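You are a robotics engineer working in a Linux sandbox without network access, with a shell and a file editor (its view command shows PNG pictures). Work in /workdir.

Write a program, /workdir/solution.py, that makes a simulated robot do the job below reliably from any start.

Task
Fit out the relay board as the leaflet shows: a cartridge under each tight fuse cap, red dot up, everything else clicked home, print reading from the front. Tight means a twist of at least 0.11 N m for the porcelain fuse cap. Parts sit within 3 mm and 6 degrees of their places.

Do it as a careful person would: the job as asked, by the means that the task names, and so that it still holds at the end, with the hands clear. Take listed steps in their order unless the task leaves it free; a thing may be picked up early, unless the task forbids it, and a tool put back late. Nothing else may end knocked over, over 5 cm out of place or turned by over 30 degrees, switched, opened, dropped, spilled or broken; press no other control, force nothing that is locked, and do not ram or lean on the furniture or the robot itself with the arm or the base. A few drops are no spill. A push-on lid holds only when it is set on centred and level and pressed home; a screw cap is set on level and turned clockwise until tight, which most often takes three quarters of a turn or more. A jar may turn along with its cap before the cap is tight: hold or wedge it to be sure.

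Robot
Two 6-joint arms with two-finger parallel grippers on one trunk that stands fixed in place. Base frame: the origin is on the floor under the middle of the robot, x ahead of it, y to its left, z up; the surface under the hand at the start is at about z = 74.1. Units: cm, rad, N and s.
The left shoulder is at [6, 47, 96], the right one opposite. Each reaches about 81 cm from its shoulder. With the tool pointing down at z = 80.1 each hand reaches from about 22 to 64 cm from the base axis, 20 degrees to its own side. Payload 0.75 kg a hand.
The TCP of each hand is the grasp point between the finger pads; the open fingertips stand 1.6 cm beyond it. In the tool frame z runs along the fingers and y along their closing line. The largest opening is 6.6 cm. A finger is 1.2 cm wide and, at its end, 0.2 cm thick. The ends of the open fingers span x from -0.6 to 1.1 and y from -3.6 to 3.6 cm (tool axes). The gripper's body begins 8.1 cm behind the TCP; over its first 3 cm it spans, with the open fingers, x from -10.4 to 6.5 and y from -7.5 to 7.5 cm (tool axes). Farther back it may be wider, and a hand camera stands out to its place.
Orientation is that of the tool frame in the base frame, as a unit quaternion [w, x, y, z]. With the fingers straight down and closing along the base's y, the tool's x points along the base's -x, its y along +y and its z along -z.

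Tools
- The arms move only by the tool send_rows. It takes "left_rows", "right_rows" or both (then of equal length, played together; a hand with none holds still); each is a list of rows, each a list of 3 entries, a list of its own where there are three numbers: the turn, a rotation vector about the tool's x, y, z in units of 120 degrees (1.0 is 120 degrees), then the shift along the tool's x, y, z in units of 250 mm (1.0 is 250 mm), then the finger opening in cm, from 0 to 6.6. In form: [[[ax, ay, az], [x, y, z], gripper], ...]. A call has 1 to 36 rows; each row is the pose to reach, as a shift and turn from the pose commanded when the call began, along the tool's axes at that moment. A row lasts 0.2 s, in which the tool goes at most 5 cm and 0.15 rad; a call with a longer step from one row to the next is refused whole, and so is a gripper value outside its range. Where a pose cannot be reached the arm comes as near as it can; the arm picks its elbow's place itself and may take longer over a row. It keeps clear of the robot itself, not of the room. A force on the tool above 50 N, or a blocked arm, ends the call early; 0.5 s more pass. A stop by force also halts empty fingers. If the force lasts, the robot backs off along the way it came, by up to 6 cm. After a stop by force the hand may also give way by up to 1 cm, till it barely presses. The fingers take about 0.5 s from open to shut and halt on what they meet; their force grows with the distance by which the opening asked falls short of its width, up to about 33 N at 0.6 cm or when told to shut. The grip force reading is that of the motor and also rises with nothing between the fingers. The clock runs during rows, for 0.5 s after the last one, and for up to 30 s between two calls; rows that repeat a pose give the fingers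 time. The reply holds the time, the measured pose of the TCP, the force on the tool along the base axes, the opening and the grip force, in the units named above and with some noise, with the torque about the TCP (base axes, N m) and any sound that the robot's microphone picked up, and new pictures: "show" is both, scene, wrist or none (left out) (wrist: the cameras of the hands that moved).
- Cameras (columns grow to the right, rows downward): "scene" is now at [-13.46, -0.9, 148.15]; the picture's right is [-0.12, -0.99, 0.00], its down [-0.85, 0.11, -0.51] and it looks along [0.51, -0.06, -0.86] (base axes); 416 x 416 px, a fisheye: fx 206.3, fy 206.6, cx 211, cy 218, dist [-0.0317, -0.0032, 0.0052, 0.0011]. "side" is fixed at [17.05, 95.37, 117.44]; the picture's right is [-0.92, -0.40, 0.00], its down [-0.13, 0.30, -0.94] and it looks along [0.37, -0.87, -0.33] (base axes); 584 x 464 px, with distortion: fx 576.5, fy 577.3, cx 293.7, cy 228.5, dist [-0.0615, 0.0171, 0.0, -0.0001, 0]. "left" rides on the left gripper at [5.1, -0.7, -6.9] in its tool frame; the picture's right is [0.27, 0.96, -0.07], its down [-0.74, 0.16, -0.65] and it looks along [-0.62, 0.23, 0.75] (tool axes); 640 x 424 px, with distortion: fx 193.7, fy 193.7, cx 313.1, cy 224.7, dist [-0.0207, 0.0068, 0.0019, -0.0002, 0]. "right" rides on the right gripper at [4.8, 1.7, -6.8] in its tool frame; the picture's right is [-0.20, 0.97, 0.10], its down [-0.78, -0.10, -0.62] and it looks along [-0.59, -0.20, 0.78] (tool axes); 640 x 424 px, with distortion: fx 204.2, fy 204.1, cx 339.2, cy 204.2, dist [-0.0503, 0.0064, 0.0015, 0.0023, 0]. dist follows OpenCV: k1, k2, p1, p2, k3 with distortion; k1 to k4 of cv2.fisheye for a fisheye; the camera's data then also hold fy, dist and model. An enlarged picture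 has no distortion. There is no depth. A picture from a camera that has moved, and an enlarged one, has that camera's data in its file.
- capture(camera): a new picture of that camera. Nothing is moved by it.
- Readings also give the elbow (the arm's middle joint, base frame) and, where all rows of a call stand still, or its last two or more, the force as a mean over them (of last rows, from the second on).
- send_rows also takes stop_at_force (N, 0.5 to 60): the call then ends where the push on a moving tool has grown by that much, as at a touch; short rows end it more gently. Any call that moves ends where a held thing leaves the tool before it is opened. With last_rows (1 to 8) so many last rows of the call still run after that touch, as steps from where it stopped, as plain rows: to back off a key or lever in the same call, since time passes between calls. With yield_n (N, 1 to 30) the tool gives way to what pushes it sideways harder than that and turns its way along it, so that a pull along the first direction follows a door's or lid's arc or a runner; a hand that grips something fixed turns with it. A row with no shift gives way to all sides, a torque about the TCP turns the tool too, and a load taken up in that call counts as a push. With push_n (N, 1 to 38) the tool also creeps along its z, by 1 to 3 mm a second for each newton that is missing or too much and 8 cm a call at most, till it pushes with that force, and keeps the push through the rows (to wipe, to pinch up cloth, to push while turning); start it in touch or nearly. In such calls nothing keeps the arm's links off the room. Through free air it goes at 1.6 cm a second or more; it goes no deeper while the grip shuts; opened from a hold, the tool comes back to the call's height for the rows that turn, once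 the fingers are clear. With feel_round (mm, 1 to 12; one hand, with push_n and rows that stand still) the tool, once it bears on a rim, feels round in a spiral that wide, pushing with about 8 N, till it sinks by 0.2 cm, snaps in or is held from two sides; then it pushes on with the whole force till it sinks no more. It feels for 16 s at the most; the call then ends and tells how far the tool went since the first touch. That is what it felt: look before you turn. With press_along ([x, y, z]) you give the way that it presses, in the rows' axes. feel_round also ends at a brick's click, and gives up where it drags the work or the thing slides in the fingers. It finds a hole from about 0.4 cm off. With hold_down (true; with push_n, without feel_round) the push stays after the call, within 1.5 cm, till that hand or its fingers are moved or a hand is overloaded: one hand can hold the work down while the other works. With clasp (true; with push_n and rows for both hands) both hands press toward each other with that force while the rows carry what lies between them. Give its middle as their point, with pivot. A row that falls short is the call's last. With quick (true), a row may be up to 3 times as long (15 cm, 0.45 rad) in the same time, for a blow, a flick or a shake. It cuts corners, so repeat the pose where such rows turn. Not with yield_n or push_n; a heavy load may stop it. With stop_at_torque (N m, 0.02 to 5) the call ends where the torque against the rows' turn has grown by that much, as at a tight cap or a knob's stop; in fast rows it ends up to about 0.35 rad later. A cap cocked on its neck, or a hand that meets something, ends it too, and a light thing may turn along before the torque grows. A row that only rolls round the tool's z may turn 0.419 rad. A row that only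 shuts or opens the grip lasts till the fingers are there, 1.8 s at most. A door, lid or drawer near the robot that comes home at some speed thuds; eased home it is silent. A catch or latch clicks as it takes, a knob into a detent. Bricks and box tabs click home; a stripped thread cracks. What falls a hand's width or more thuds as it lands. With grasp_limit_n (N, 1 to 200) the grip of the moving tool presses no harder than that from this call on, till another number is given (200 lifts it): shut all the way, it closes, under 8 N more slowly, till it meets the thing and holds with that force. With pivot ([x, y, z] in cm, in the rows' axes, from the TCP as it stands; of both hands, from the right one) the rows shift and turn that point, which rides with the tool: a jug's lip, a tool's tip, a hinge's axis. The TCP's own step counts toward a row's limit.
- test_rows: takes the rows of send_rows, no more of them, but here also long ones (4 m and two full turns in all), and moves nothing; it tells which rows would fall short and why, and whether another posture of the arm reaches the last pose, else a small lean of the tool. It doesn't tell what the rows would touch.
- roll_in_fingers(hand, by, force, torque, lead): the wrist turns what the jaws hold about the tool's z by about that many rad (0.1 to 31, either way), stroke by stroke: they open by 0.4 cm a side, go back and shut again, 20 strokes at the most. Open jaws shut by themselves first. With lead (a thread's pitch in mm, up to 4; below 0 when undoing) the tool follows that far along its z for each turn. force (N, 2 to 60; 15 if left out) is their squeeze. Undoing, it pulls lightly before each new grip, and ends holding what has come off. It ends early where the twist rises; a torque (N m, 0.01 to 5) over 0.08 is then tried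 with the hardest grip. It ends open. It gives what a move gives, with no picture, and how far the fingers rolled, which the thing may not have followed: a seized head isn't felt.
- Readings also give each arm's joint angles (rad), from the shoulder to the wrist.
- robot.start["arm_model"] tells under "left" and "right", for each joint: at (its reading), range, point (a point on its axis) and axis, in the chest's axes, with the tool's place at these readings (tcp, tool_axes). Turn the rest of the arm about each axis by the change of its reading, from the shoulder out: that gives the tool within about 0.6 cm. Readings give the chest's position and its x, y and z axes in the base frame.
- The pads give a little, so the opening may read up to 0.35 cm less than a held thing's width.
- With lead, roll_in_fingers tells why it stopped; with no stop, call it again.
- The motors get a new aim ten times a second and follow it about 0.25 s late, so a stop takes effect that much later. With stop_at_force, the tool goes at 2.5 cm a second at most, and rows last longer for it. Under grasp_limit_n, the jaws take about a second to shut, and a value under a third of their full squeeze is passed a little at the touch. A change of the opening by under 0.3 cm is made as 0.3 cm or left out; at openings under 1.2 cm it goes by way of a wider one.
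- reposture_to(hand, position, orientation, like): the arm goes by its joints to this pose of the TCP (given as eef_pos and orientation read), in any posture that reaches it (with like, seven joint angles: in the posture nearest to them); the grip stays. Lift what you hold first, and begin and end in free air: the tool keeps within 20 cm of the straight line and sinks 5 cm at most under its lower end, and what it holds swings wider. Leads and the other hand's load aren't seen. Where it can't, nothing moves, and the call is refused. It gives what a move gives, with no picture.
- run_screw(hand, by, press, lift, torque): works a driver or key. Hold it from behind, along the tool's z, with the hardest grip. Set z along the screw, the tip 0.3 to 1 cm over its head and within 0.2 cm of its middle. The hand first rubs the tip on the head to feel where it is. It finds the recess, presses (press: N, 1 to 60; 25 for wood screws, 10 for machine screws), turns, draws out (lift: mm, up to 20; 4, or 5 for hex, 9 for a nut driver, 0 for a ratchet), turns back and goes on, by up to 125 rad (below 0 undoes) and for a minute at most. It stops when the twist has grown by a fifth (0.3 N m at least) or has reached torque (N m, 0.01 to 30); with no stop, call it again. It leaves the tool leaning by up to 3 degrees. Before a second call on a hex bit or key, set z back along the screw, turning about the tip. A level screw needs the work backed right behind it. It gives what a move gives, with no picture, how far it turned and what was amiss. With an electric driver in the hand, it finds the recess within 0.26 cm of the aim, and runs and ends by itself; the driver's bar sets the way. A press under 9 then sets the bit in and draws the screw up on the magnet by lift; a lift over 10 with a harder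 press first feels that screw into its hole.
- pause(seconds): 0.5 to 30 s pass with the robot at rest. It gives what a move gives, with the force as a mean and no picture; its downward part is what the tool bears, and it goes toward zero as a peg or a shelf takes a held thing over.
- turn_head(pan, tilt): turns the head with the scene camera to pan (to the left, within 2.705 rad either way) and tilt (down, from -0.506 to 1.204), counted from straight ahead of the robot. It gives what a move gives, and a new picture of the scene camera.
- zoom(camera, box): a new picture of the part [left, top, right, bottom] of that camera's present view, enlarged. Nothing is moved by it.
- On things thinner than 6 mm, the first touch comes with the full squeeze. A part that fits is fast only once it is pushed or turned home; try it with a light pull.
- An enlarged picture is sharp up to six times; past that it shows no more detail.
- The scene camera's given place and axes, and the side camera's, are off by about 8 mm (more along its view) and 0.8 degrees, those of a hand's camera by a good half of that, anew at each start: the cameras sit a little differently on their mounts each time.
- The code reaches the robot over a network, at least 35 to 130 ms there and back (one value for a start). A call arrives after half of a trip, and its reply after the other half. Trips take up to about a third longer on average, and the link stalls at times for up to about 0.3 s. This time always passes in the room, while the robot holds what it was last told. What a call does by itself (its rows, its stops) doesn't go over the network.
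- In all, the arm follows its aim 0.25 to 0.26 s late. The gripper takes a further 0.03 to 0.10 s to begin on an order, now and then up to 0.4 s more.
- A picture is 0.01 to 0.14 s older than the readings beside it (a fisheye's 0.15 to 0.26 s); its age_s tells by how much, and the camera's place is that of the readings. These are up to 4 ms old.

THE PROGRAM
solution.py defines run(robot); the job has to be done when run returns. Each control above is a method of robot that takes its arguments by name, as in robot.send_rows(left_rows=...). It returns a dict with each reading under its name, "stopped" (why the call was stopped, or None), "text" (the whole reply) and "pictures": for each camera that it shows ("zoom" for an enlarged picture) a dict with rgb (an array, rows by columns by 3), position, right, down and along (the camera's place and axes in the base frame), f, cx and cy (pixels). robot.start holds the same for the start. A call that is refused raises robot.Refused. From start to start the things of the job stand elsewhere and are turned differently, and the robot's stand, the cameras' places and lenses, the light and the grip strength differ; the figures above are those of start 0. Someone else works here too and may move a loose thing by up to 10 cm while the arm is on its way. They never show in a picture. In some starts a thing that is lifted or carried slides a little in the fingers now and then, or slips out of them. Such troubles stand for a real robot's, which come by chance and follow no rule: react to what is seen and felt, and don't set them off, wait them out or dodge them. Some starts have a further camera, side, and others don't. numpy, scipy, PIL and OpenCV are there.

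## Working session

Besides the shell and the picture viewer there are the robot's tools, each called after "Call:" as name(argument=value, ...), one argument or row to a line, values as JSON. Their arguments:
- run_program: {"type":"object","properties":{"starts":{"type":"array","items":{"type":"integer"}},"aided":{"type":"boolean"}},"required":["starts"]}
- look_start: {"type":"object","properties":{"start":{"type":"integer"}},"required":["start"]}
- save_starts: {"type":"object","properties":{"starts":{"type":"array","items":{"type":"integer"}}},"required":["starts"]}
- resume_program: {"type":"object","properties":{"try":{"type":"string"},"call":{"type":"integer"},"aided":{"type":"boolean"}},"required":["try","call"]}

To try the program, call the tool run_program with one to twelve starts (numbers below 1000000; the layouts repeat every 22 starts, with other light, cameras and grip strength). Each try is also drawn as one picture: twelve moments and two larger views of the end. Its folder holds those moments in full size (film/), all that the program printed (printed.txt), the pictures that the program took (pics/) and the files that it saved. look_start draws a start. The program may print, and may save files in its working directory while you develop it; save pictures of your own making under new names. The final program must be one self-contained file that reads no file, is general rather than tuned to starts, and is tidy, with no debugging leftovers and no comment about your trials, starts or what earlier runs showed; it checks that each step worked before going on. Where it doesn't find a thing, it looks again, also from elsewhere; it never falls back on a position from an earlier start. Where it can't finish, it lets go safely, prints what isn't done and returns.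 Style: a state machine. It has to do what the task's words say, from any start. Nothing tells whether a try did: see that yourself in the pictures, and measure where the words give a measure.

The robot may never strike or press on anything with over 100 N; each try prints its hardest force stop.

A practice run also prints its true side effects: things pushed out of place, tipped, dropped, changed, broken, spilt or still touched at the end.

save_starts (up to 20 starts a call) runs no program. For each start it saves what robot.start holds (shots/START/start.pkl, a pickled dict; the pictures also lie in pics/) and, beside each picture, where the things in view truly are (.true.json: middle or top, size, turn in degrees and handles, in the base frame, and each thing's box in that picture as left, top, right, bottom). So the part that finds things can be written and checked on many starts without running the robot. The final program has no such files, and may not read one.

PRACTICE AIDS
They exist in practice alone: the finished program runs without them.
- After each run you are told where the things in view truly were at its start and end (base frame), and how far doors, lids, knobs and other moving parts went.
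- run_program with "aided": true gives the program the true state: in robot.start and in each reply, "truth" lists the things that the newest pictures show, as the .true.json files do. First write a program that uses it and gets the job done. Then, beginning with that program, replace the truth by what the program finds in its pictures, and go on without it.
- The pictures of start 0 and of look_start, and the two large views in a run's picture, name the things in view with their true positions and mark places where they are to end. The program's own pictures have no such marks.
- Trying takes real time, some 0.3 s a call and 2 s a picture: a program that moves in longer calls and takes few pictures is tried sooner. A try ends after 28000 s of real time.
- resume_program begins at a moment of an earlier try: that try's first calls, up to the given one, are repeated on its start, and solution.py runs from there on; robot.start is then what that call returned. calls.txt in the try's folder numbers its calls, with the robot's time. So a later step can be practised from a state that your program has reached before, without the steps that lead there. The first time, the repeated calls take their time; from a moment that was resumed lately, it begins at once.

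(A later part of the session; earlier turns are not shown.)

```bash
cd /workdir && cat > src/h_job.py <<'E'


# --------------------------------------------------------------------------- the job

HEAD_POSES = [(0.1, 0.85), (-0.25, 0.95), (0.45, 0.75)]
# Where a hand looks at the board from: towards its own side, away, up, then yaw and tilt.
VIEWPOINTS = [(8, -14, 16, 0, 10), (-2, -10, 13, 50, 20), (16, 0, 12, 85, 10), (4, 0, 13, 30, 30),
              (8, -16, 12, -35, 0), (2, -12, 13, 0, 45)]
ATTEMPTS = 8


class Head:
    """The scene camera."""

    def __init__(self, robot):
        self.robot, self.poses = robot, itertools.cycle(HEAD_POSES)

    def turn(self):
        pan, tilt = next(self.poses)
        self.picture = self.robot.turn_head(pan=pan, tilt=tilt)["pictures"]["scene"]

    def look(self, point, radius):
        picture, seen = self.picture, apply(inv(camera_pose(self.picture)), point)
        middle = unit(seen[:2]) * np.arctan2(norm(seen[:2]), seen[2]) * picture["f"] + (picture["cx"], picture["cy"])
        box = zoom_box(picture, middle, radius * picture["f"] / norm(seen))
        return View.of(self.robot.zoom(camera="scene", box=box)["pictures"]["zoom"])


class Job:
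    """The state machine. A state is a method that returns the next state; a `Setback` leads to `recover`."""

    def __init__(self, robot):
        self.robot, self.bench, self.head = robot, Bench(), Head(robot)
        self.arms = [Arm(robot, name) for name in ("left", "right")]
        self.attempts = collections.Counter()
        self.arm = self.move = self.hold = None

    def run(self, state):
        while state:
            try:
                state = state()
            except (Setback, self.robot.Refused) as trouble:
                print("Setback:", trouble)
                state = self.recover

    # ----- shared steps

    def park(self, arm):
        rest = hand_pose((28, 60 * arm.side, 106), 25 * arm.side)
        if norm(arm.error(rest, PAD)[:3]) > 5:
            arm.follow(route(arm, rest, self.bench.obstacles()))

    def travel(self, arm, goal):
        for other in self.arms:
            if other is not arm:
                self.park(other)
        self.arm = arm
        if self.hold is None:
            arm.follow(route(arm, goal, self.bench.obstacles()))
        else:
            shape = self.move.part.kind.shape
            load = apply(self.hold, lattice(shape.low, shape.high, 2))
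            arm.follow(route(arm, goal, self.bench.obstacles(self.move.part), load), 0.55)

    def surroundings(self, part):
        return [self.arm.fingers(), (self.bench.board_shape, self.bench.board), *self.bench.things(part)]

    def measure_hold(self):
        """Finds how the part sits in the fingers."""
        arm, part, shape = self.arm, self.move.part, self.move.part.kind.shape
        if abs(arm.width - self.move.grasp.width) > 0.6:
            raise Setback(f"the {part.kind.name} is not in the fingers")
        guess = arm.tool @ self.hold
        view, others = arm.look(apply(guess, shape.middle), shape.radius + 1), self.surroundings(part)
        doubt = spread((0.25, 0.06, 0.25), (1.5, 6, 1.5), inv(self.hold) @ pose(PAD))
        place, _ = fit_edges([view.reduced(2)], shape, guess, guess, doubt, others, (12, 6))
        part.place, share = fit_edges([view], shape, place, guess, doubt, others, (4,))
        self.hold = inv(arm.tool) @ part.place
        return share

    def measure_board(self):
        """The correction that takes the board to where this hand's camera sees it now."""
        bench, view = self.bench, self.arm.look()
        doubt = spread(0.25, 0.8, inv(bench.board) @ self.arm.tool)
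        others = [self.arm.fingers(), *bench.things()]
        place, share = fit_edges([view], bench.board_shape, bench.board, bench.board, doubt, others, (8, 3))
        self.board_share = share
        return place @ inv(bench.board) if share > 0.35 else np.eye(4)

    def tool_for(self, height):
        """The tool's pose that holds the part this far over its goal."""
        return shift(z=height) @ self.correction @ self.move.goal @ inv(self.hold)

    def height(self):
        """How far the held part is over its goal."""
        return -self.arm.error(self.tool_for(0), self.hold[:3, 3])[2]

    def bring(self, height, free=True):
        self.arm.move(self.tool_for(height), free=free)
        self.arm.settle(self.tool_for(height if free else self.height()), self.hold[:3, 3])

    # ----- states

    def wake(self):
        for arm in self.arms:
            arm.find_aim()
            arm.move(shift(z=max(102 - arm.tool[2, 3], 1)) @ arm.tool)
            self.park(arm)
        return self.find_board

    def find_board(self):
        for _ in HEAD_POSES:
            self.head.turn()
            if self.bench.find_board(self.head.look(self.bench.board[:3, 3], 25)):
                return self.calibrate
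        print("Nothing is done: the relay board was not found.")
        return None

    def calibrate(self):
        for arm in self.arms:
            for index, (x, y, z, yaw, tilt) in enumerate(VIEWPOINTS):
                arm.opening = 2.5 if index in (0, 4) else OPEN
                self.travel(arm, self.bench.board @ hand_pose((-x * arm.side, y, z), 90 - yaw * arm.side, tilt))
                if arm.opening < OPEN:
                    self.bench.sight_fingers(arm)
                    arm.grip(OPEN)
                self.bench.sight_board(arm)
        return self.survey

    def survey(self):
        bench = self.bench
        for arm in self.arms:
            self.park(arm)
        self.views = views = [self.head.look((x, y, bench.table), 10) for x in (62, 36) for y in (42, 24, 6, -12, -30)]
        bench.anchor(views)
        for kind in bench.kinds:
            if bench.missing(kind):
                bench.find_parts(views, kind)
        return self.choose

    def open_seats(self):
        return [(kind, seat) for kind in self.bench.kinds for seat in kind.seats
                if not any(part.kind is kind and part.seat == seat for part in self.bench.parts)]

    def choose(self):
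        for kind, seat in self.open_seats():
            self.attempts[kind, seat] += 1
            if self.attempts[kind, seat] > ATTEMPTS:
                continue
            moves = [plan_move(self.bench, self.arms, part, seat) for part in self.bench.parts
                     if part.kind is kind and not part.seat]
            self.seat, self.move = seat, min(moves, key=lambda move: move.cost, default=None)
            return self.inspect if moves and np.isfinite(self.move.cost) else self.survey
        return self.finish

    def inspect(self):
        """Looks at the part from just before it: it may not be where it was."""
        part, grasp, arm, shape = self.move.part, self.move.grasp, self.move.grasp.arm, self.move.part.kind.shape
        arm.opening = OPEN
        self.travel(arm, part.place @ self.move.spin @ grasp.pose @ shift(z=-HOVER))
        view, others = arm.look(part.middle, shape.radius + 2.5), self.surroundings(part)
        score, place = recognise(view, part.kind, part.place, 2, others)
        if score < LIKELY:
            self.bench.parts.remove(part)
            return self.survey
        place, _ = fit_edges([view], shape, place, place, spread((0.3, 0.3, 0.04), (0.3, 0.3, 3)), others, (6, 3))
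        change, part.place = to_vector(inv(part.place) @ place), place
        if norm(change[:3]) > 0.8 or norm(change[3:]) > 7 * DEG:
            return self.choose
        return self.drag if self.move.purpose == "drag" else self.take

    def drag(self):
        arm, part, hook, goal = self.arm, self.move.part, self.move.grasp, self.move.goal
        arm.grip(hook.width)
        for place in (shift(z=2) @ part.place, part.place):
            arm.move(place @ hook.pose)
        arm.move(goal @ hook.pose, 0.15, free=False)
        arm.move(shift(z=3) @ goal @ hook.pose, free=False)
        part.place = goal
        return self.choose

    def take(self):
        arm, grasp = self.arm, self.move.grasp
        tool = self.move.part.place @ self.move.spin @ grasp.pose
        arm.grip(grasp.width + 2.5 * FINGER_ROOM)
        for goal in (tool @ shift(z=-2.6), tool):
            arm.move(goal)
            arm.settle(goal, PAD, 0.1)
        arm.grip(0, grasp_limit_n=200)
        arm.grip(0)
        self.hold = inv(arm.tool) @ self.move.part.place @ self.move.spin
        if abs(arm.width - grasp.width) > 0.45:
            raise Setback(f"the {self.move.part.kind.name} was missed")
        return self.carry

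    def carry(self):
        kind, self.correction = self.move.part.kind, np.eye(4)
        self.entry = (kind.entry - kind.home) * self.bench.scale if self.move.purpose == "fit" else 0
        self.travel(self.arm, self.tool_for(self.entry + 2.5))
        self.measure_hold()
        if self.move.purpose == "fit":
            return self.align
        self.bring(0.8)
        self.arm.move(self.tool_for(-0.1), 0.15, free=False)
        return self.release

    def align(self):
        self.correction = self.measure_board()
        self.bring(self.entry + 0.5)
        self.measure_hold()
        self.correction = self.measure_board()
        self.arm.settle(self.tool_for(self.entry + 0.5), self.hold[:3, 3])
        return self.insert

    def insert(self):
        for height in np.linspace(self.entry - 0.2, 0, int(self.entry / 0.7) + 2):
            self.bring(height, free=False)
            if self.height() > height + 0.4:
                break
        return {"none": self.release, "click": self.press, "thread": self.screw}[self.move.part.kind.fastening]

    def press(self):
        arm = self.arm
        arm.sounds = ""
        for force in (8, 16, 24, 32):
            arm.push(self.tool_for(self.height()), self.hold[:3, 3], force)
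            if "click" in arm.sounds:
                break
        arm.push(self.tool_for(self.height()), self.hold[:3, 3], 0)
        return self.release

    def screw(self):
        return self.release

    def release(self):
        arm, part = self.arm, self.move.part
        arm.grip(self.move.grasp.width + 2 * FINGER_ROOM)
        part.place, self.hold = self.move.goal, None
        arm.move(arm.tool @ shift(z=-HOVER), free=False)
        if self.move.purpose == "fit":
            part.seat = self.seat
        return self.choose

    def recover(self):
        return None

    def finish(self):
        for arm in self.arms:
            self.park(arm)


def run(robot):
    job = Job(robot)
    job.run(job.wake)
E
sed -i '1i import collections' src/a_geometry.py
cat > dev/dbg.py <<'E'
# ---- dev layer
import pickle,time,re,traceback
np.set_printoptions(precision=2,suppress=True,linewidth=170)
LOG=[];SNAP=[];_t0=time.time()
def log(*a):
    LOG.append(' '.join(('%.2f'%x if isinstance(x,(float,np.floating)) else str(x)) for x in a));open('log.txt','a').write(LOG[-1]+'\n')
def v6(T): return '['+' '.join('%.1f'%x for x in to_vector(T)*np.repeat([10,1/DEG],3))+']'
class Spy:
    def __init__(s,r): s.r=r;s.start=r.start;s.Refused=r.Refused;s.n=0;s.truth=r.start.get('truth');s.clock=0;s.last=None
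    def __getattr__(s,k):
        def f(**kw):
            o=getattr(s.r,k)(**kw);s.n+=1;s.clock=o.get('clock',s.clock);s.last=o
            if o.get('truth'): s.truth=o['truth']
            x=[l for l in o['text'].split('\n') if l.strip() and not re.match(r'(clock|left_|right_|chest|head pan)',l)]
            if x and k not in('zoom','turn_head'): log('   #%d %s:'%(s.n,k),' | '.join(x)[:300])
            return o
        return f
def _run(self,state):
    while state:
        m=self.move;log('#%d t%.0f r%.0f %s'%(self.robot.n,self.robot.clock,time.time()-_t0,state.__name__),*((m.part.kind.name,m.purpose,m.grasp.arm.name,'cost',m.cost,'tilt %.0f'%(np.arcsin(-m.grasp.pose[2,0])/DEG),m.part.place[:2,3]) if state.__name__=='inspect' else ()))
        try: state=state()
        except (Setback,self.robot.Refused) as e: log('SETBACK',e);state=self.recover
        except Exception: log(traceback.format_exc());print(LOG[-1]);break
    pickle.dump(SNAP,open('snap.pkl','wb'))
Job.run=_run
def pack(v): return (cv2.imencode('.jpg',v.rgb.astype(np.uint8),[1,97])[1],v.focal,v.centre,v.camera)
def wrapm(cls,name):
    def d(f):
        old=getattr(cls,name)
        def g(self,*a,**k): return f(self,lambda:old(self,*a,**k),*a)
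        g.__name__=name;setattr(cls,name,g)
    return d
@wrapm(Arm,'look')
def _(s,go,*a):
    v=go();j=JOB[0];b=j.bench
    SNAP.append(dict(n=s.robot.n,view=pack(v),tool=s.tool,width=s.width,board=b.board,scale=b.scale,hold=j.hold,cur=b.parts.index(j.move.part) if j.move and j.move.part in b.parts else None,parts=[(b.kinds.index(p.kind),p.place,p.seat) for p in b.parts],truth=s.robot.truth));return v
@wrapm(Job,'survey')
def _(s,go):
    r=go();b=s.bench;log(' missing',[(k.name,b.missing(k)) for k in b.kinds if b.missing(k)])
    SNAP.append(dict(n=s.robot.n,tiles=[pack(v) for v in s.views],board=b.board,scale=b.scale,parts=[(b.kinds.index(p.kind),p.place,p.seat) for p in b.parts]));return r
@wrapm(Job,'calibrate')
def _(s,go):
    r=go();b=s.bench;log(' board',to_vector(b.board)*[1,1,1,0,0,1/DEG],'%.3f'%b.scale,len(b.board_sightings),len(b.finger_sightings))
    for a in s.arms: log(' ',a.offsets/DEG,v6(inv(a.told_eye)@a.eye),to_vector(a.lean)[3:5]/DEG,[(apply(a.eye,x)-PAD).round(2) for q,x in b.finger_sightings if q is a])
    return r
@wrapm(Job,'measure_hold')
def _(s,go):
    h=s.hold;r=go();log('  hold',v6(inv(h)@s.hold),r,'w',s.arm.width,s.move.grasp.width);return r
@wrapm(Job,'measure_board')
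def _(s,go):
    r=go();log('  board',v6(inv(s.move.goal)@r@s.move.goal),s.board_share);return r
@wrapm(Job,'bring')
def _(s,go,h):
    go();log('  bring',h,'at',s.height(),s.arm.error(s.tool_for(0),s.hold[:3,3])[:2]*10,'F',s.arm.force)
@wrapm(Arm,'push')
def _(s,go,T,tip,f):
    go();j=JOB[0];log('  push',f,'h',j.height() if j.hold is not None else s.tool[2,3],s.error(T,tip)*np.repeat([10,1/DEG],3),'F',s.force)
JOB=[]
def run(robot):
    JOB.append(Job(Spy(robot)));JOB[0].run(JOB[0].wake)
E
cat > tmp/x4.py <<'E'
def tr(s,p):
    if not s.robot.truth: return ''
    th=s.robot.truth['things'] if isinstance(s.robot.truth,dict) else s.robot.truth
    t=min(th,key=lambda t:norm(np.subtract(t['centre'],p.middle))+5*(p.kind.name.split()[-1] not in t['name']))
    return (t['name'],(apply(inv(s.bench.board),t['centre'])[:2]-np.multiply(s.seat,s.bench.scale)).round(2),((np.array(t['foot_top_z'])-s.bench.board[2,3])/s.bench.scale).round(2),t['yaw'],t['tilt'])
@wrapm(Job,'release')
def _(s,go):
    r=go();p=s.move.part;a=s.arm;a.grip(OPEN);c=s.measure_board();v=a.look(p.middle,p.kind.shape.radius+1.5);o=s.surroundings(p)
    P,sh=max((fit_edges([v.reduced(2)],p.kind.shape,shift(z=z)@c@p.place,c@p.place,spread((.1,.1,1),3),o,(10,5,3)) for z in (-.5,0,.5,1.2)),key=lambda f:f[1])
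    log('  RESULT',p.kind.name,v6(inv(c@p.place)@P),sh,*tr(s,p));return r
@wrapm(Job,'open_seats')
def _(s,go): return [(k,x) for k,x in go() if not(k.name=='fuse cap' and x!=FUSE_SEATS[0])]
ATTEMPTS=5
E
python dev/build.py dev/dbg.py tmp/x4.py
```

```text
(no output)
```

Call:
run_program(
  starts=[0],
  aided=true,
)

```text
start 0: the program ran to its end; ended at 1039 s after 832 calls; force stops 0; side effects: none; picture: runs/013_start0/film.png
truly, at the start (base frame, cm): fuse cartridge middle [49.7, 31.5, 76.6], turned -73.0 degrees; fuse cartridge middle [53.9, 37.4, 76.6], turned -49.0 degrees; fuse cartridge middle [61.7, 40.8, 76.6], turned -74.0 degrees; porcelain fuse cap middle [63.2, 28.1, 76.1], turned -111.0 degrees; porcelain fuse cap middle [62.6, 36.0, 76.1], turned -44.0 degrees; porcelain fuse cap middle [71.0, 44.4, 76.1], turned 8.0 degrees; blue plug-in relay middle [34.2, 33.4, 76.1], turned 161.0 degrees; orange plug-in relay middle [34.6, 24.7, 76.1], turned 131.0 degrees; orange plug-in relay middle [48.6, 26.8, 76.1], turned -108.0 degrees; blue plug-in relay middle [35.0, 40.8, 76.1], turned 3.0 degrees; plug-in timer middle [37.0, -12.6, 77.4], turned -120.0 degrees; plug-in timer middle [42.8, -22.4, 77.4], turned -146.0 degrees; auxiliary contact block middle [46.6, -14.9, 75.9], turned -91.0 degrees; green terminal block middle [39.7, 36.3, 75.6], turned 134.0 degrees; orange terminal block middle [42.5, 25.3, 75.6], turned 172.0 degrees; duct cover middle [57.5, -16.5, 74.7], turned -71.0 degrees
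truly, at the end (base frame, cm): fuse cartridge middle [60.3, 14.2, 79.3], turned 92.0 degrees; fuse cartridge middle [60.4, 8.2, 79.5], turned 56.0 degrees; fuse cartridge middle [60.1, 20.3, 79.3], turned 1.0 degrees; porcelain fuse cap middle [63.2, 28.1, 76.1], turned -111.0 degrees; porcelain fuse cap middle [60.2, 20.3, 81.0], turned -20.0 degrees; porcelain fuse cap middle [71.0, 44.4, 76.1], turned 8.0 degrees; blue plug-in relay middle [51.8, 3.9, 78.4], turned -89.0 degrees; orange plug-in relay middle [51.7, 14.8, 78.4], turned -89.0 degrees; orange plug-in relay middle [51.8, 9.4, 78.4], turned -89.0 degrees; blue plug-in relay middle [51.6, 20.2, 78.4], turned -89.0 degrees; plug-in timer middle [60.5, -5.4, 79.7], turned -90.0 degrees; plug-in timer middle [52.0, -5.5, 79.7], turned -89.0 degrees; auxiliary contact block middle [46.6, -14.9, 75.9], turned -91.0 degrees; green terminal block middle [41.5, 15.0, 77.2], turned -90.0 degrees; orange terminal block middle [42.0, -0.1, 77.6], turned -89.0 degrees; duct cover middle [45.5, 14.6, 77.8], turned -89.0 degrees
```

```bash
cd /workdir && ls runs/013_start0 && wc runs/013_start0/log.txt && head -75 runs/013_start0/log.txt | cut -c1-220; grep RESULT runs/013_start0/log.txt
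```

```text
calls.txt
film
film.png
log.txt
pics
printed.txt
snap.pkl
solution.py
 1001 12334 70835 runs/013_start0/log.txt
#0 t0 r0 wake
   #2 send_rows: left joints allow a turn about the tool's z of: [3.491, -2.443]
   #3 send_rows: left joints allow a turn about the tool's z of: [2.967, -3.142]
   #5 send_rows: right joints allow a turn about the tool's z of: [1.92, -4.014]
   #6 send_rows: right joints allow a turn about the tool's z of: [3.142, -2.967]
#6 t14 r7 find_board
#8 t15 r10 calibrate
   #9 send_rows: left joints allow a turn about the tool's z of: [3.84, -2.094]
   #11 send_rows: left joints allow a turn about the tool's z of: [3.84, -2.094]
   #13 send_rows: left joints allow a turn about the tool's z of: [2.967, -2.967]
   #15 send_rows: left joints allow a turn about the tool's z of: [1.92, -4.189]
   #17 send_rows: left joints allow a turn about the tool's z of: [3.316, -2.793]
   #19 send_rows: left joints allow a turn about the tool's z of: [4.363, -1.571]
   #21 send_rows: left joints allow a turn about the tool's z of: [4.363, -1.571]
   #23 send_rows: left joints allow a turn about the tool's z of: [4.712, -1.222]
   #25 send_rows: left joints allow a turn about the tool's z of: [2.967, -3.142]
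   #26 send_rows: right joints allow a turn about the tool's z of: [1.92, -4.014]
   #28 send_rows: right joints allow a turn about the tool's z of: [1.92, -4.014]
   #30 send_rows: right joints allow a turn about the tool's z of: [2.967, -3.142]
   #32 send_rows: right joints allow a turn about the tool's z of: [3.84, -2.094]
   #34 send_rows: right joints allow a turn about the tool's z of: [2.618, -3.316]
   #36 send_rows: right joints allow a turn about the tool's z of: [1.396, -4.538]
   #38 send_rows: right joints allow a turn about the tool's z of: [1.396, -4.538]
   #40 send_rows: right joints allow a turn about the tool's z of: [1.571, -4.538]
 board [ 52.23   6.26  75.13  -0.    -0.   -90.12] 1.005 12 4
  [ 0.14  0.26 -0.18 -2.81 -1.37 -0.3 ] [4.4 1.2 -2.0 -0.1 0.1 0.0] [-0.09 -0.07] [array([ 0.  , -0.01, -0.02]), array([ 0.02, -0.  ,  0.01])]
  [-0.14  0.39 -0.2  -2.46  2.34  1.86] [0.9 0.8 1.4 -0.2 0.4 0.4] [-0.32 -0.18] [array([-0.01,  0.  ,  0.04]), array([ 0.01, -0.02, -0.01])]
#41 t77 r53 survey
   #42 send_rows: right joints allow a turn about the tool's z of: [3.142, -2.793]
 missing []
#52 t84 r100 choose
#52 t84 r101 inspect fuse cartridge fit left cost 2.07 tilt -35 [54.33 36.42]
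   #53 send_rows: left joints allow a turn about the tool's z of: [3.84, -2.094]
#54 t119 r115 take
   #55 send_rows: left joints allow a turn about the tool's z of: [3.84, -2.094]
   #56 send_rows: left joints allow a turn about the tool's z of: [3.84, -2.094]
   #57 send_rows: left joints allow a turn about the tool's z of: [3.84, -2.094]
   #58 send_rows: left joints allow a turn about the tool's z of: [3.84, -2.094]
   #59 send_rows: left joints allow a turn about the tool's z of: [3.84, -2.094]
#59 t125 r119 carry
   #60 send_rows: left joints allow a turn about the tool's z of: [2.094, -3.84]
   #61 send_rows: left joints allow a turn about the tool's z of: [0.524, -5.411]
  hold [-1.0 0.8 0.0 0.3 0.5 0.2] 0.84 w 1.96 2.13
#62 t140 r132 align
  board [0.3 0.1 -0.3 0.1 -0.1 -0.1] 0.71
   #64 send_rows: left joints allow a turn about the tool's z of: [0.524, -5.585]
   #65 send_rows: left joints allow a turn about the tool's z of: [0.524, -5.411]
  bring 3.11 at 2.79 [0.15 0.04] F [-0.1 -0.3  1.1]
  hold [-0.0 0.2 0.1 0.4 -0.4 0.2] 0.86 w 1.96 2.13
  board [0.1 -0.1 -0.4 0.1 -0.1 -0.1] 0.71
#67 t143 r136 insert
   #68 send_rows: left joints allow a turn about the tool's z of: [0.524, -5.411]
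   #69 send_rows: left joints allow a turn about the tool's z of: [0.524, -5.411]
   #70 send_rows: left joints allow a turn about the tool's z of: [0.524, -5.411]
  bring 2.41 at 2.00 [0.05 0.03] F [-0.5  1.5  0.2]
   #71 send_rows: left joints allow a turn about the tool's z of: [0.524, -5.411]
   #72 send_rows: left joints allow a turn about the tool's z of: [0.524, -5.411]
   #73 send_rows: left joints allow a turn about the tool's z of: [0.524, -5.411]
   #74 send_rows: left joints allow a turn about the tool's z of: [0.524, -5.411]
   #75 send_rows: left joints allow a turn about the tool's z of: [0.524, -5.411]
   #76 send_rows: left joints allow a turn about the tool's z of: [0.524, -5.411]
   #77 send_rows: left joints allow a turn about the tool's z of: [0.524, -5.411]
   #78 send_rows: left joints allow a turn about the tool's z of: [0.524, -5.411]
  bring 1.81 at 1.73 [-0.49 -0.98] F [-1.78  1.87  0.16]
   #79 send_rows: left joints allow a turn about the tool's z of: [0.524, -5.411]
   #80 send_rows: left joints allow a turn about the tool's z of: [0.524, -5.411]
  bring 1.21 at 0.99 [-0.13 -0.56] F [ 1.2 -0.6  9.5]
   #81 send_rows: left joints allow a turn about the tool's z of: [0.524, -5.411]
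   #82 send_rows: left joints allow a turn about the tool's z of: [0.524, -5.411]
   #83 send_rows: left joints allow a turn about the tool's z of: [0.524, -5.411]
   #84 send_rows: left joints allow a turn about the tool's z of: [0.524, -5.411]
   #85 send_rows: left joints allow a turn about the tool's z of: [0.524, -5.411]
   #86 send_rows: left joints allow a turn about the tool's z of: [0.524, -5.411]
   #87 send_rows: left joints allow a turn about the tool's z of: [0.524, -5.411]
   #88 send_rows: left joints allow a turn about the tool's z of: [0.524, -5.411]
  RESULT fuse cartridge [0.0 0.2 7.4 -0.3 -3.1 -0.2] 0.70 fuse cartridge [-0.95  0.12] [1.86 6.94] 56.00 3
  RESULT fuse cartridge [-0.2 -0.3 6.0 -0.4 -0.2 0.2] 0.84 fuse cartridge [-0.92  0.01] [1.66 6.64] 92.00 0
  RESULT fuse cartridge [-0.8 -0.0 7.0 -0.5 0.2 0.2] 0.76 fuse cartridge [-0.99 -0.1 ] [1.66 6.74] 1.00 0
  RESULT fuse cap [0.4 -0.1 15.4 0.2 -1.2 -0.8] 0.62 porcelain fuse cap [-0.99 -0.1 ] [3.75 7.83] -20.00 0
  RESULT timer [-0.8 -0.1 1.2 -0.2 0.6 -0.6] 0.80 plug-in timer [-0.92  0.25] [1.17 7.93] -90.00 0
  RESULT timer [0.2 0.2 1.8 -0.5 0.2 0.2] 0.63 plug-in timer [-0.8  0.3] [1.17 7.93] -89.00 1
  RESULT blue relay [0.3 -0.2 1.2 0.3 -0.7 -0.1] 0.80 blue plug-in relay [-0.87 -0.16] [1.17 5.25] -89.00 0
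  RESULT blue relay [-0.5 0.4 0.4 -0.1 -0.9 -0.1] 0.88 blue plug-in relay [-0.85  0.08] [1.17 5.34] -89.00 2
  RESULT orange relay [-0.3 -0.2 1.3 -0.3 0.5 -0.0] 0.66 orange plug-in relay [-0.9  -0.05] [1.17 5.25] -89.00 0
  RESULT orange relay [-0.1 -0.1 4.3 -1.3 -0.1 -0.3] 0.64 orange plug-in relay [-0.93  0.07] [1.17 5.34] -89.00 1
  RESULT duct cover [0.8 -0.0 -1.7 -0.9 -1.6 0.2] 1.00 duct cover [ 13.36 -18.38] [-1.02  0.17] -179.00 0
  RESULT duct cover [0.2 0.5 19.4 -0.3 1.8 0.6] 0.62 duct cover [-0.78 -0.11] [2.06 3.26] -89.00 0
  RESULT duct cover [-0.2 0.7 12.5 -1.3 1.5 -0.1] 0.56 plug-in timer [4.22 6.43] [1.17 7.93] -89.00 1
  RESULT green terminal block [-0.2 -0.2 1.5 -0.3 0.1 -0.3] 0.67 green terminal block [-0.67 -0.09] [0.57 3.55] -90.00 0
  RESULT orange terminal block [-0.4 -0.8 0.3 3.0 -0.5 -1.3] 0.28 orange terminal block [-0.65  0.44] [1.37 3.45] -89.00 85
```

View /workdir/runs/013_start0/film.png

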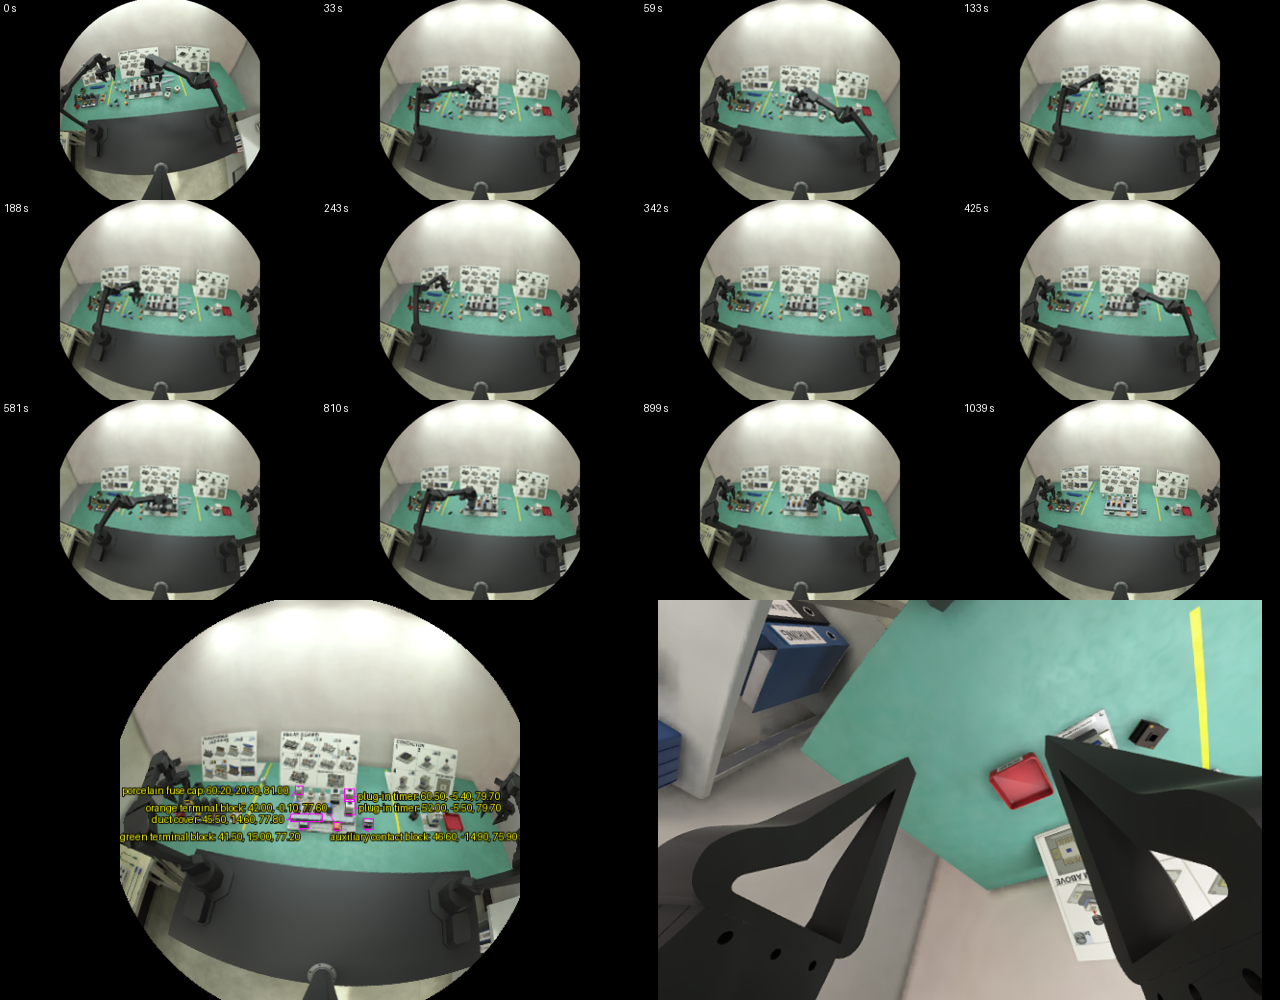

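```bash
cd /workdir && sed -i "s/(clock|left_|right_|chest|head pan)/(clock|left_|right_|chest|head pan|\\\\w+ joints allow)/" dev/dbg.py && grep -v "joints allow" runs/013_start0/log.txt > tmp/l.txt; grep -v -E "^#[0-9]+ t[0-9]+ r[0-9]+ (take|carry|align|insert|choose|release|press)|  board |RESULT" tmp/l.txt | sed -n '14,125p' | cut -c1-200
```

```text
  bring 1.81 at 1.73 [-0.49 -0.98] F [-1.78  1.87  0.16]
  bring 1.21 at 0.99 [-0.13 -0.56] F [ 1.2 -0.6  9.5]
  bring 0.60 at 0.84 [-0.69  0.51] F [-0.99 -0.07  5.99]
  bring 0.00 at 0.77 [-2.27  1.01] F [ 1.  -0.9  7.7]
#101 t172 r162 inspect fuse cartridge fit left cost 1.53 tilt -25 [50.07 30.65]
  hold [-0.3 0.5 0.1 0.3 0.2 -0.3] 0.76 w 1.96 2.13
  bring 3.11 at 3.09 [ 0.09 -0.06] F [ 0.4 -0.6  0.9]
  hold [0.2 -0.2 -0.0 0.0 -0.0 0.1] 0.77 w 1.96 2.13
  bring 2.41 at 2.28 [ 0.06 -0.05] F [ 0.3 -0.5  2.1]
  bring 1.81 at 1.78 [ 0.03 -0.07] F [ 1.1 -0.7  0.8]
  bring 1.21 at 0.95 [0.69 0.12] F [-4.48  2.79  2.42]
  bring 0.60 at 0.87 [-0.79  0.49] F [-3.17  2.04  3.41]
  bring 0.00 at 0.52 [-0.77  0.31] F [-3.83  2.55  7.01]
#148 t230 r205 inspect fuse cartridge fit left cost 1.25 tilt -15 [62.2  39.74]
  hold [0.0 1.2 -0.1 0.1 -0.3 -0.1] 0.69 w 1.96 2.13
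  bring 3.11 at 2.96 [-0.37 -0.67] F [ 0.11 -0.21  0.87]
  hold [-0.0 0.2 0.1 0.1 0.0 0.1] 0.69 w 1.96 2.13
  bring 2.41 at 2.39 [-0.06  0.45] F [-3.8  2.   0.3]
  bring 1.81 at 1.73 [-0.07  0.2 ] F [-1.2  0.   1.2]
  bring 1.21 at 0.93 [0.44 0.14] F [ 2.  -2.   3.5]
  bring 0.60 at 0.90 [0.1  0.01] F [-4.4 -0.2  4.2]
  bring 0.00 at 0.62 [-0.16 -0.03] F [-1.3  0.4  6.9]
#184 t286 r246 inspect fuse cap fit left cost 5.05 tilt 25 [63.01 34.91]
  hold [1.5 0.1 1.3 0.0 -1.1 0.1] 0.45 w 3.22 3.40
  bring 4.42 at 4.01 [0.32 0.2 ] F [ 0.3 -1.2  0. ]
  hold [0.0 -0.2 -0.1 -0.1 0.0 0.1] 0.49 w 3.22 3.40
  bring 3.72 at 3.64 [0.6  0.87] F [-1.8  1.7 -0.2]
  bring 3.10 at 3.06 [ 1.2  -0.14] F [-0.14 -0.02 -1.66]
  bring 2.48 at 2.39 [0.11 0.52] F [ 0.4 -0.2  1.8]
  bring 1.86 at 1.74 [ 0.45 -0.03] F [ 2.1 -1.3 -0.3]
  bring 1.24 at 1.53 [0.07 0.33] F [-3.8  0.4 13.3]
  bring 0.62 at 1.53 [-0.14  0.39] F [-9.9  3.6 14.2]
#223 t330 r281 screw
#228 t335 r285 survey
 missing []
#239 t340 r292 survey
 missing []
#249 t340 r298 survey
 missing []
#259 t340 r304 survey
 missing []
#269 t340 r310 survey
 missing []
#279 t340 r315 inspect timer fit right cost 2.25 tilt 50 [ 36.65 -13.09]
  hold [0.5 -0.7 -0.6 -2.0 0.5 1.0] 0.65 w 3.94 3.98
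  bring 1.71 at 1.70 [-0.03 -0.55] F [ 5.5  4.2 -2.8]
  hold [-0.2 0.3 0.4 0.0 0.2 -0.1] 0.58 w 3.94 3.98
  bring 1.01 at 0.93 [ 1.24 -0.52] F [-3.6 -5.2  1.5]
  bring 0.50 at 0.53 [ 2.01 -0.29] F [-3.9 -1.5  4. ]
  bring 0.00 at 0.13 [ 1.55 -0.25] F [-5.2 -1.   2.8]
  push 8 h 0.04 [ 1.4  -1.02  0.91  0.5   0.11 -0.06] F [-2.08 -0.24 15.43]
  push 16 h -0.01 [ 1.28 -1.19  0.46  0.16  0.1  -0.21] F [ 1.86  3.18 23.23]
  push 24 h -0.04 [ 0.62 -1.47  0.34  0.13  0.35 -0.37] F [ 3.36  3.71 28.46]
  push 32 h -0.09 [ 0.08 -1.57  0.5  -0.09  0.39 -0.31] F [ 7.58  6.62 34.16]
  push 0 h 0.07 [ 0.29 -0.29 -1.57 -0.16 -0.35 -0.11] F [-1.36 -2.56 -1.05]
#330 t403 r360 inspect timer fit right cost 0.42 tilt -20 [ 42.27 -23.06]
  hold [0.6 0.6 0.3 0.6 -0.3 -0.0] 0.68 w 3.91 3.98
  bring 1.71 at 1.80 [-0.7  -0.13] F [ 3.2  3.3 -2.7]
  hold [0.1 0.4 -0.2 0.1 -0.2 0.0] 0.73 w 3.91 3.98
  bring 1.01 at 0.92 [0.09 0.42] F [1.9 2.6 3.3]
  bring 0.50 at 0.65 [-0.48  0.29] F [2.2 0.4 4.3]
  bring 0.00 at 0.34 [-0.56  0.34] F [ 0.42 -0.92  4.75]
  push 8 h 0.08 [-0.37  0.45  2.61  0.06  0.2   0.07] F [3.44 3.14 9.54]
  push 16 h 0.04 [-0.59  0.16  0.44  0.    0.3  -0.11] F [-0.05  0.27 20.56]
  push 24 h 0.02 [-0.76 -0.    0.21  0.27  0.54 -0.37] F [ 4.2   5.38 27.95]
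  push 32 h -0.01 [-0.65 -0.07  0.3   0.31  0.53 -0.49] F [ 4.25  4.89 36.39]
  push 0 h 0.13 [-0.21  0.47 -1.44  0.28 -0.07 -0.15] F [-4.89 -4.94 -2.21]
#377 t454 r401 inspect blue relay fit left cost 0.20 tilt 0 [35.42 40.05]
  hold [0.2 0.0 -0.1 -0.1 0.1 0.1] 0.64 w 1.99 2.10
  bring 2.01 at 1.93 [-0.35 -0.71] F [0.37 0.08 1.09]
  hold [0.1 0.6 -0.4 0.8 -0.3 0.1] 0.54 w 1.99 2.10
  bring 1.31 at 1.38 [0.14 0.27] F [-2.3  2.2  0.8]
  bring 0.87 at 0.66 [-0.65 -0.4 ] F [0.28 0.49 1.41]
  bring 0.44 at 0.58 [-0.4   0.62] F [-2.9   1.17  2.38]
  bring 0.00 at 0.47 [-0.49  0.51] F [ 0.71 -0.74  4.45]
  push 8 h 0.41 [-0.62  0.32  0.61 -0.05  0.14  0.07] F [ 1.82 -1.04 12.91]
  push 16 h 0.29 [-0.46 -0.07  1.2  -0.01  0.16  0.03] F [ 2.39 -1.25 18.03]
  push 24 h -0.04 [-0.57 -0.73  3.27  0.08  0.11 -0.13] F [ 7.05 -4.34 21.5 ]
  push 32 h -0.04 [-0.72 -0.81  0.    0.12  0.18 -0.14] F [ 5.65 -3.22 32.54]
  push 0 h -0.06 [-0.55 -0.34  0.29  0.06  0.12 -0.08] F [-1.34  1.02 -0.7 ]
#444 t529 r456 inspect blue relay fit left cost 1.33 tilt -30 [34.56 32.75]
  hold [-0.1 0.9 -0.1 2.2 1.1 0.2] 0.82 w 1.99 2.10
  bring 2.01 at 1.97 [-0.52  0.03] F [-3.   3.2 -0.1]
  hold [-0.8 -0.2 0.0 -0.4 0.7 0.1] 0.72 w 1.99 2.10
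  bring 1.31 at 1.13 [0.01 0.13] F [ 4.  -5.7 -2.7]
  bring 0.87 at 0.78 [0.67 0.51] F [-3.47  4.43  2.16]
  bring 0.44 at 0.78 [0.31 0.49] F [-2.1  1.2  5.3]
  bring 0.00 at 0.78 [0.21 0.46] F [-4.5  2.8  9.1]
  push 8 h 0.38 [-0.54 -1.89  4.01 -0.31  0.08 -0.03] F [ 3.65 -3.37  9.89]
  push 16 h 0.14 [-0.62 -2.03  2.38 -0.12  0.03 -0.24] F [ 5.08 -4.54 16.59]
  push 24 h 0.07 [-0.83 -2.09  0.7  -0.2   0.22 -0.05] F [ 2.79 -3.79 31.78]
  push 32 h 0.07 [-1.09 -2.24  0.02 -0.45  0.51  0.29] F [ 3.39 -3.67 37.67]
  push 0 h 0.04 [-0.28 -1.59  0.27 -0.39 -0.38  0.22] F [-2.88  4.15 -2.97]
#488 t587 r498 inspect orange relay fit left cost 0.30 tilt -5 [34.82 24.11]
  hold [0.3 -0.5 -0.1 -0.2 -0.6 0.1] 0.63 w 1.99 2.10
  bring 2.01 at 1.66 [-0.56  0.01] F [0.8 0.4 0.7]
  hold [0.0 0.1 0.4 0.0 0.1 0.0] 0.67 w 1.99 2.10
  bring 1.31 at 1.31 [0.1  0.45] F [-4.2  2.8 -0.8]
  bring 0.87 at 0.71 [ 0.12 -0.13] F [-1.3  1.8  1.6]
  bring 0.44 at 0.55 [-0.29  0.83] F [-1.52  0.52  2.22]
  bring 0.00 at 0.42 [-0.13  0.72] F [ 0.32 -1.26  7.43]
  push 8 h 0.33 [-0.12  0.56  0.9   0.18  0.19  0.05] F [ 1.83 -1.37 12.01]
  push 16 h 0.06 [ 0.   -0.08  2.71  0.14  0.12  0.02] F [ 5.26 -3.39 16.07]
  push 24 h 0.06 [-0.22 -0.28 -0.01  0.16  0.16 -0.  ] F [ 3.86 -2.65 30.66]
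  push 32 h 0.06 [-0.34 -0.36  0.01  0.17  0.19  0.05] F [ 6.36 -4.46 36.33]
  push 0 h 0.03 [-0.09  0.22  0.31  0.14  0.12  0.09] F [-0.82  0.14  2.62]
#535 t649 r542 inspect orange relay fit left cost 0.77 tilt -20 [48.89 25.92]
  hold [-0.2 1.1 -0.2 1.0 0.5 -0.2] 0.62 w 2.60 2.70
  bring 2.01 at 1.83 [ 0.42 -1.11] F [-1.45  1.19  0.85]
  hold [0.6 -0.1 -0.2 0.1 -0.4 -0.1] 0.50 w 2.60 2.70
  bring 1.31 at 1.21 [-0.28  0.17] F [-1.4  1.  -0.7]
  bring 0.87 at 0.71 [-0.66 -0.58] F [-0.07  0.57  0.87]
```

```bash
cd /workdir && grep -v -E "^#[0-9]+ t[0-9]+ r[0-9]+ (take|carry|align|insert|choose|release|press)|  board |RESULT" tmp/l.txt | sed -n '133,220p' | cut -c1-130; grep -c -i click tmp/l.txt; grep "  board \[" tmp/l.txt | awk 'NR%2==0' | cut -c9-60 | tr '\n' ' '; sed -n '430,440p' runs/013_start0/calls.txt | cut -c1-250
```

```text
#603 t719 r596 inspect duct cover drag right cost 15.33 tilt 18 [ 57.11 -17.37]
#606 t731 r603 drag
#611 t739 r608 inspect duct cover stage right cost 6.05 tilt 0 [ 53.22 -20.89]
#613 t745 r612 inspect duct cover stage right cost 6.19 tilt 0 [ 53.3  -19.87]
  hold [-0.3 1.4 1.0 -1.1 -0.3 0.1] 0.86 w 3.04 3.10
  bring 0.80 at 0.85 [ 0.44 -0.19] F [0.8 0.8 0.1]
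#633 t773 r630 inspect duct cover fit left cost 0.77 tilt 0 [27.  0.]
  hold [-0.4 1.0 0.6 0.5 -0.2 0.0] 0.88 w 3.04 3.10
  bring 1.91 at 1.98 [-0.53 -0.05] F [-0.2 -1.8  1.6]
  hold [0.6 0.1 3.7 -0.2 4.0 -0.5] 0.58 w 3.04 3.10
  bring 1.21 at 1.16 [0.5  0.18] F [-0.5 -0.3  1.1]
  bring 0.80 at 0.87 [0.14 0.19] F [-4.8  3.1  1.8]
  bring 0.40 at 0.67 [-0.13 -0.42] F [-1.2  1.8  4.6]
  bring 0.00 at 0.48 [-0.42 -0.16] F [-7.   7.4  8.7]
  push 8 h 0.38 [ 0.12 -0.89  1.02  0.02 -0.05  0.25] F [-0.67  1.42 11.6 ]
  push 16 h 0.38 [ 0.12 -1.1   0.   -0.   -0.07  0.24] F [ 1.17 -0.3  20.28]
  push 24 h 0.39 [ 0.02 -1.09 -0.1   0.01 -0.05  0.23] F [ 1.32 -1.22 26.18]
  push 32 h 0.38 [-0.1  -1.29  0.1   0.04 -0.01  0.22] F [ 4.03 -3.5  40.61]
  push 0 h 0.36 [ 0.32 -0.87  0.16 -0.3  -0.22  0.24] F [-5.49  4.53 -3.47]
#670 t824 r666 inspect duct cover drag right cost 23.84 tilt 38 [ 65.19 -18.16]
#673 t836 r672 drag
#678 t846 r677 inspect duct cover fit right cost 2.50 tilt -20 [ 54.54 -23.35]
  hold [-0.1 0.4 0.9 -1.0 0.4 -0.3] 0.81 w 3.04 3.10
  bring 1.91 at 1.65 [0.23 0.14] F [-0.1  0.7  0. ]
  hold [1.4 0.3 0.5 -0.1 1.3 -0.5] 0.75 w 3.04 3.10
  bring 1.21 at 0.94 [-0.97  0.22] F [-1.43 -1.99  0.27]
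  bring 0.80 at 0.90 [-0.82  0.22] F [-2.58 -3.42  0.62]
  bring 0.40 at 0.64 [-0.59  0.07] F [1.9 0.6 2.4]
  bring 0.00 at 0.37 [-0.59  0.24] F [-4.2 -5.3  6.1]
  push 8 h 0.05 [-0.74  1.22  3.19 -0.26 -0.13  0.3 ] F [ 4.83  4.71 10.75]
  push 16 h 0.01 [-0.8   1.11  0.41 -0.26 -0.    0.28] F [ 2.42  2.79 18.72]
  push 24 h -0.01 [-0.66  0.92  0.18 -0.26 -0.04  0.38] F [ 1.05  1.05 27.01]
  push 32 h -0.06 [-0.88  0.64  0.49 -0.46 -0.16  0.35] F [ 3.01  1.98 36.25]
  push 0 h 0.07 [-0.68  1.58 -1.32 -0.08 -0.13  0.39] F [-6.45 -7.2  -1.03]
#744 t913 r731 inspect green terminal block fit left cost 1.17 tilt 0 [40.1  35.54]
  hold [0.3 -0.3 -0.0 -1.0 -0.0 0.2] 0.80 w 3.97 4.06
  bring 1.61 at 1.51 [ 0.93 -0.23] F [-0.13 -0.17  1.08]
  hold [0.1 -0.1 -0.1 0.2 0.1 -0.1] 0.63 w 3.97 4.06
  bring 0.91 at 0.93 [-0.49  0.32] F [-2.5  2.2  1.7]
  bring 0.45 at 0.60 [-0.07 -0.37] F [ 2.7 -3.7 -2.2]
  bring 0.00 at 0.19 [0.02 0.43] F [-0.7  0.3  5. ]
  push 8 h 0.10 [0.06 0.03 0.9  0.13 0.12 0.15] F [ 3.54 -3.29 13.58]
  push 16 h 0.10 [-0.04 -0.07  0.    0.13  0.12  0.14] F [ 3.3  -3.2  22.26]
  push 24 h 0.10 [-0.04 -0.16 -0.    0.13  0.11  0.12] F [ 1.62 -1.7  26.64]
  push 32 h 0.10 [-0.14 -0.25  0.    0.13  0.11 -0.07] F [ 3.14 -2.94 34.76]
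  push 0 h 0.08 [ 0.21  0.14  0.2   0.12  0.03 -0.05] F [-2.11  1.56 -0.77]
#794 t977 r772 inspect orange terminal block fit left cost 1.72 tilt -20 [42.73 24.53]
  hold [0.3 2.8 1.6 4.9 0.2 -0.5] 0.57 w 2.95 3.05
  bring 1.61 at 1.55 [-0.38  0.11] F [-2.8  4.2  0. ]
  hold [-1.0 2.2 1.5 2.9 1.6 -0.7] 0.51 w 2.95 3.05
  bring 0.91 at 1.36 [-2.22  0.8 ] F [ 1.7 -1.5  3.1]
  push 8 h 1.37 [-2.33  0.6  -0.09  0.29  0.29  0.2 ] F [ 1.63 -1.98 11.68]
  push 16 h 1.38 [-2.37  0.49 -0.1   0.3   0.39  0.17] F [ 3.15 -3.33 20.59]
  push 24 h 1.38 [-2.41  0.4  -0.01  0.34  0.49  0.25] F [ 6.85 -9.32 30.47]
  push 32 h 1.36 [-2.71  0.37  0.2   0.3   0.7   0.39] F [  8.45 -10.5   38.7 ]
  push 0 h 1.37 [-0.36 -1.   -0.11 -0.15  0.03  0.1 ] F [ 0.37 -0.56 -0.12]
#830 t1030 r805 finish
0
[0.1 -0.1 -0.4 0.1 -0.1 -0.1] 0.71 [0.2 0.3 -0.3 0.1 -0.2 -0.1] 0.65 [0.5 0.3 -0.7 0.2 -0.2 -0.1] 0.61 [-0.1 0.2 -0.2 0.1 -0.3 -0.2] 0.67 [0.2 0.2 -0.1 -0.2 -0.0 -0.1] 0.62 [0.2 0.1 -0.4 -0.1 -0.0 -0.1] 0.70 [-0.1 0.4 0.2 0.6 0.0 -0.2] 0.61 [0.8 -0.0 0.1 -0.0 -0.1 -0.0] 0.68 [0.8 0.3 0.3 -0.0 -0.1 -0.1] 0.70 [-0.2 -0.2 -0.3 0.1 -0.1 -0.0] 0.69 [0.4 -0.3 -0.6 -0.1 -0.0 -0.1] 0.64 [0.3 -0.5 -0.6 -0.0 -0.0 -0.0] 0.68 [-0.0 -0.2 -0.3 -0.1 -0.1 -0.0] 0.69 [-0.3 -0.5 -0.3 -0.2 0.1 0.0] 0.72 [-0.1 -0.4 -0.2 -0.2 0.0 -0.0] 0.71 [0.2 0.2 -0.7 -0.1 -0.0 -0.0] 0.76 [0.1 0.3 -0.6 -0.0 -0.0 -0.1] 0.76 [0.6 -0.3 -0.4 -0.0 -0.4 -0.1] 0.82 [-0.2 0.1 -0.5 0.2 -0.0 0.0] 0.57 [0.2 -0.0 -0.4 0.1 0.2 0.1] 0.58 [0.4 0.0 -0.6 0.1 0.3 -0.0] 0.83 430 514.2 s send_rows
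431 515.0 s send_rows
432 515.7 s send_rows
433 516.5 s send_rows
434 517.2 s send_rows
435 518.8 s send_rows
436 520.3 s send_rows
437 521.9 s send_rows
438 523.4 s send_rows
439 525.0 s send_rows
440 526.1 s send_rows
```

```bash
cd /workdir && grep -i -A1 -E "\|" runs/013_start0/log.txt | sed -E "s/\w+ joints allow[^]]*\]//" | grep -v '^--' | cut -c1-110 | paste - - | cut -c1-170; cat >> dev/lib.py <<'E'
def snaps(run,S):
    out=[]
    for d in pickle.load(open(f'/workdir/runs/{run}/snap.pkl','rb')):
        d=types.SimpleNamespace(**d);un=lambda v:S.View(cv2.imdecode(v[0],1),*v[1:])
        d.get=(lambda d=d:un(d.view)) if hasattr(d,'view') else (lambda d=d:[un(v) for v in d.tiles]);out.append(d)
    return out
_B={}
def bench_of(d,S):
    if d.scale not in _B: _B[d.scale]=S.Bench();_B[d.scale].resize(d.scale)
    b=_B[d.scale];b.board=d.board;b.parts=[S.Part(b.kinds[k],P,s) for k,P,s in d.parts];return b
def crop(im,w,h): H,W=im.shape[:2];return im[max(H//2-h//2,0):H//2+h//2,max(W//2-w//2,0):W//2+w//2]
E
cat > tmp/h1.py <<'E'
import sys;sys.path.insert(0,'dev')
from lib import *
S=module('h');from S import *
D=snaps('013_start0',S);ims=[]
for d,e in zip(D,D[1:]):
    if getattr(d,'hold',None) is not None and d.view[1]>400 and getattr(e,'hold',None) is not None:
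        b=bench_of(e,S);p=b.parts[d.cur];v=d.get();v.name='';im=crop(overlay(S,v,[p.thing],others=[(fingers_shape(d.width),d.tool)]),470,424).copy();cv2.putText(im,str(d.n),(2,14),0,.6,(255,255,0),2);ims.append(im)
print(len(ims),v.size)
mont([ims[i] for i in (1,7,9,15,20,21,25,26,27)],3)
E
python tmp/h1.py
```

```text
   #314 send_rows:  | heard: snap	   #315 send_rows: 
   #368 send_rows:  | heard: snap	  push 8 h 0.08 [-0.37  0.45  2.61  0.06  0.2   0.07] F [3.44 3.14 9.54]
   #437 send_rows:  | heard: snap	  push 24 h -0.04 [-0.57 -0.73  3.27  0.08  0.11 -0.13] F [ 7.05 -4.34 21.5 ]
   #480 send_rows:  | heard: snap	  push 16 h 0.14 [-0.62 -2.03  2.38 -0.12  0.03 -0.24] F [ 5.08 -4.54 16.59]
   #527 send_rows:  | heard: snap	  push 16 h 0.06 [ 0.   -0.08  2.71  0.14  0.12  0.02] F [ 5.26 -3.39 16.07]
   #595 send_rows:  | heard: snap	  push 16 h 0.02 [-0.69 -0.42  3.22  0.29  0.29  0.19] F [ 7.27 -5.29 16.85]
   #661 send_rows:  | heard: snap	  push 8 h 0.38 [ 0.12 -0.89  1.02  0.02 -0.05  0.25] F [-0.67  1.42 11.6 ]
   #735 send_rows:  | heard: snap	  push 8 h 0.05 [-0.74  1.22  3.19 -0.26 -0.13  0.3 ] F [ 4.83  4.71 10.75]
   #785 send_rows:  | heard: snap	  push 8 h 0.10 [0.06 0.03 0.9  0.13 0.12 0.15] F [ 3.54 -3.29 13.58]
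20 [640 422]Traceback (most recent call last):
  File "/workdir/tmp/h1.py", line 9, in <module>
    mont([ims[i] for i in (1,7,9,15,20,21,25,26,27)],3)
          ~~~^^^
IndexError: list index out of range
```

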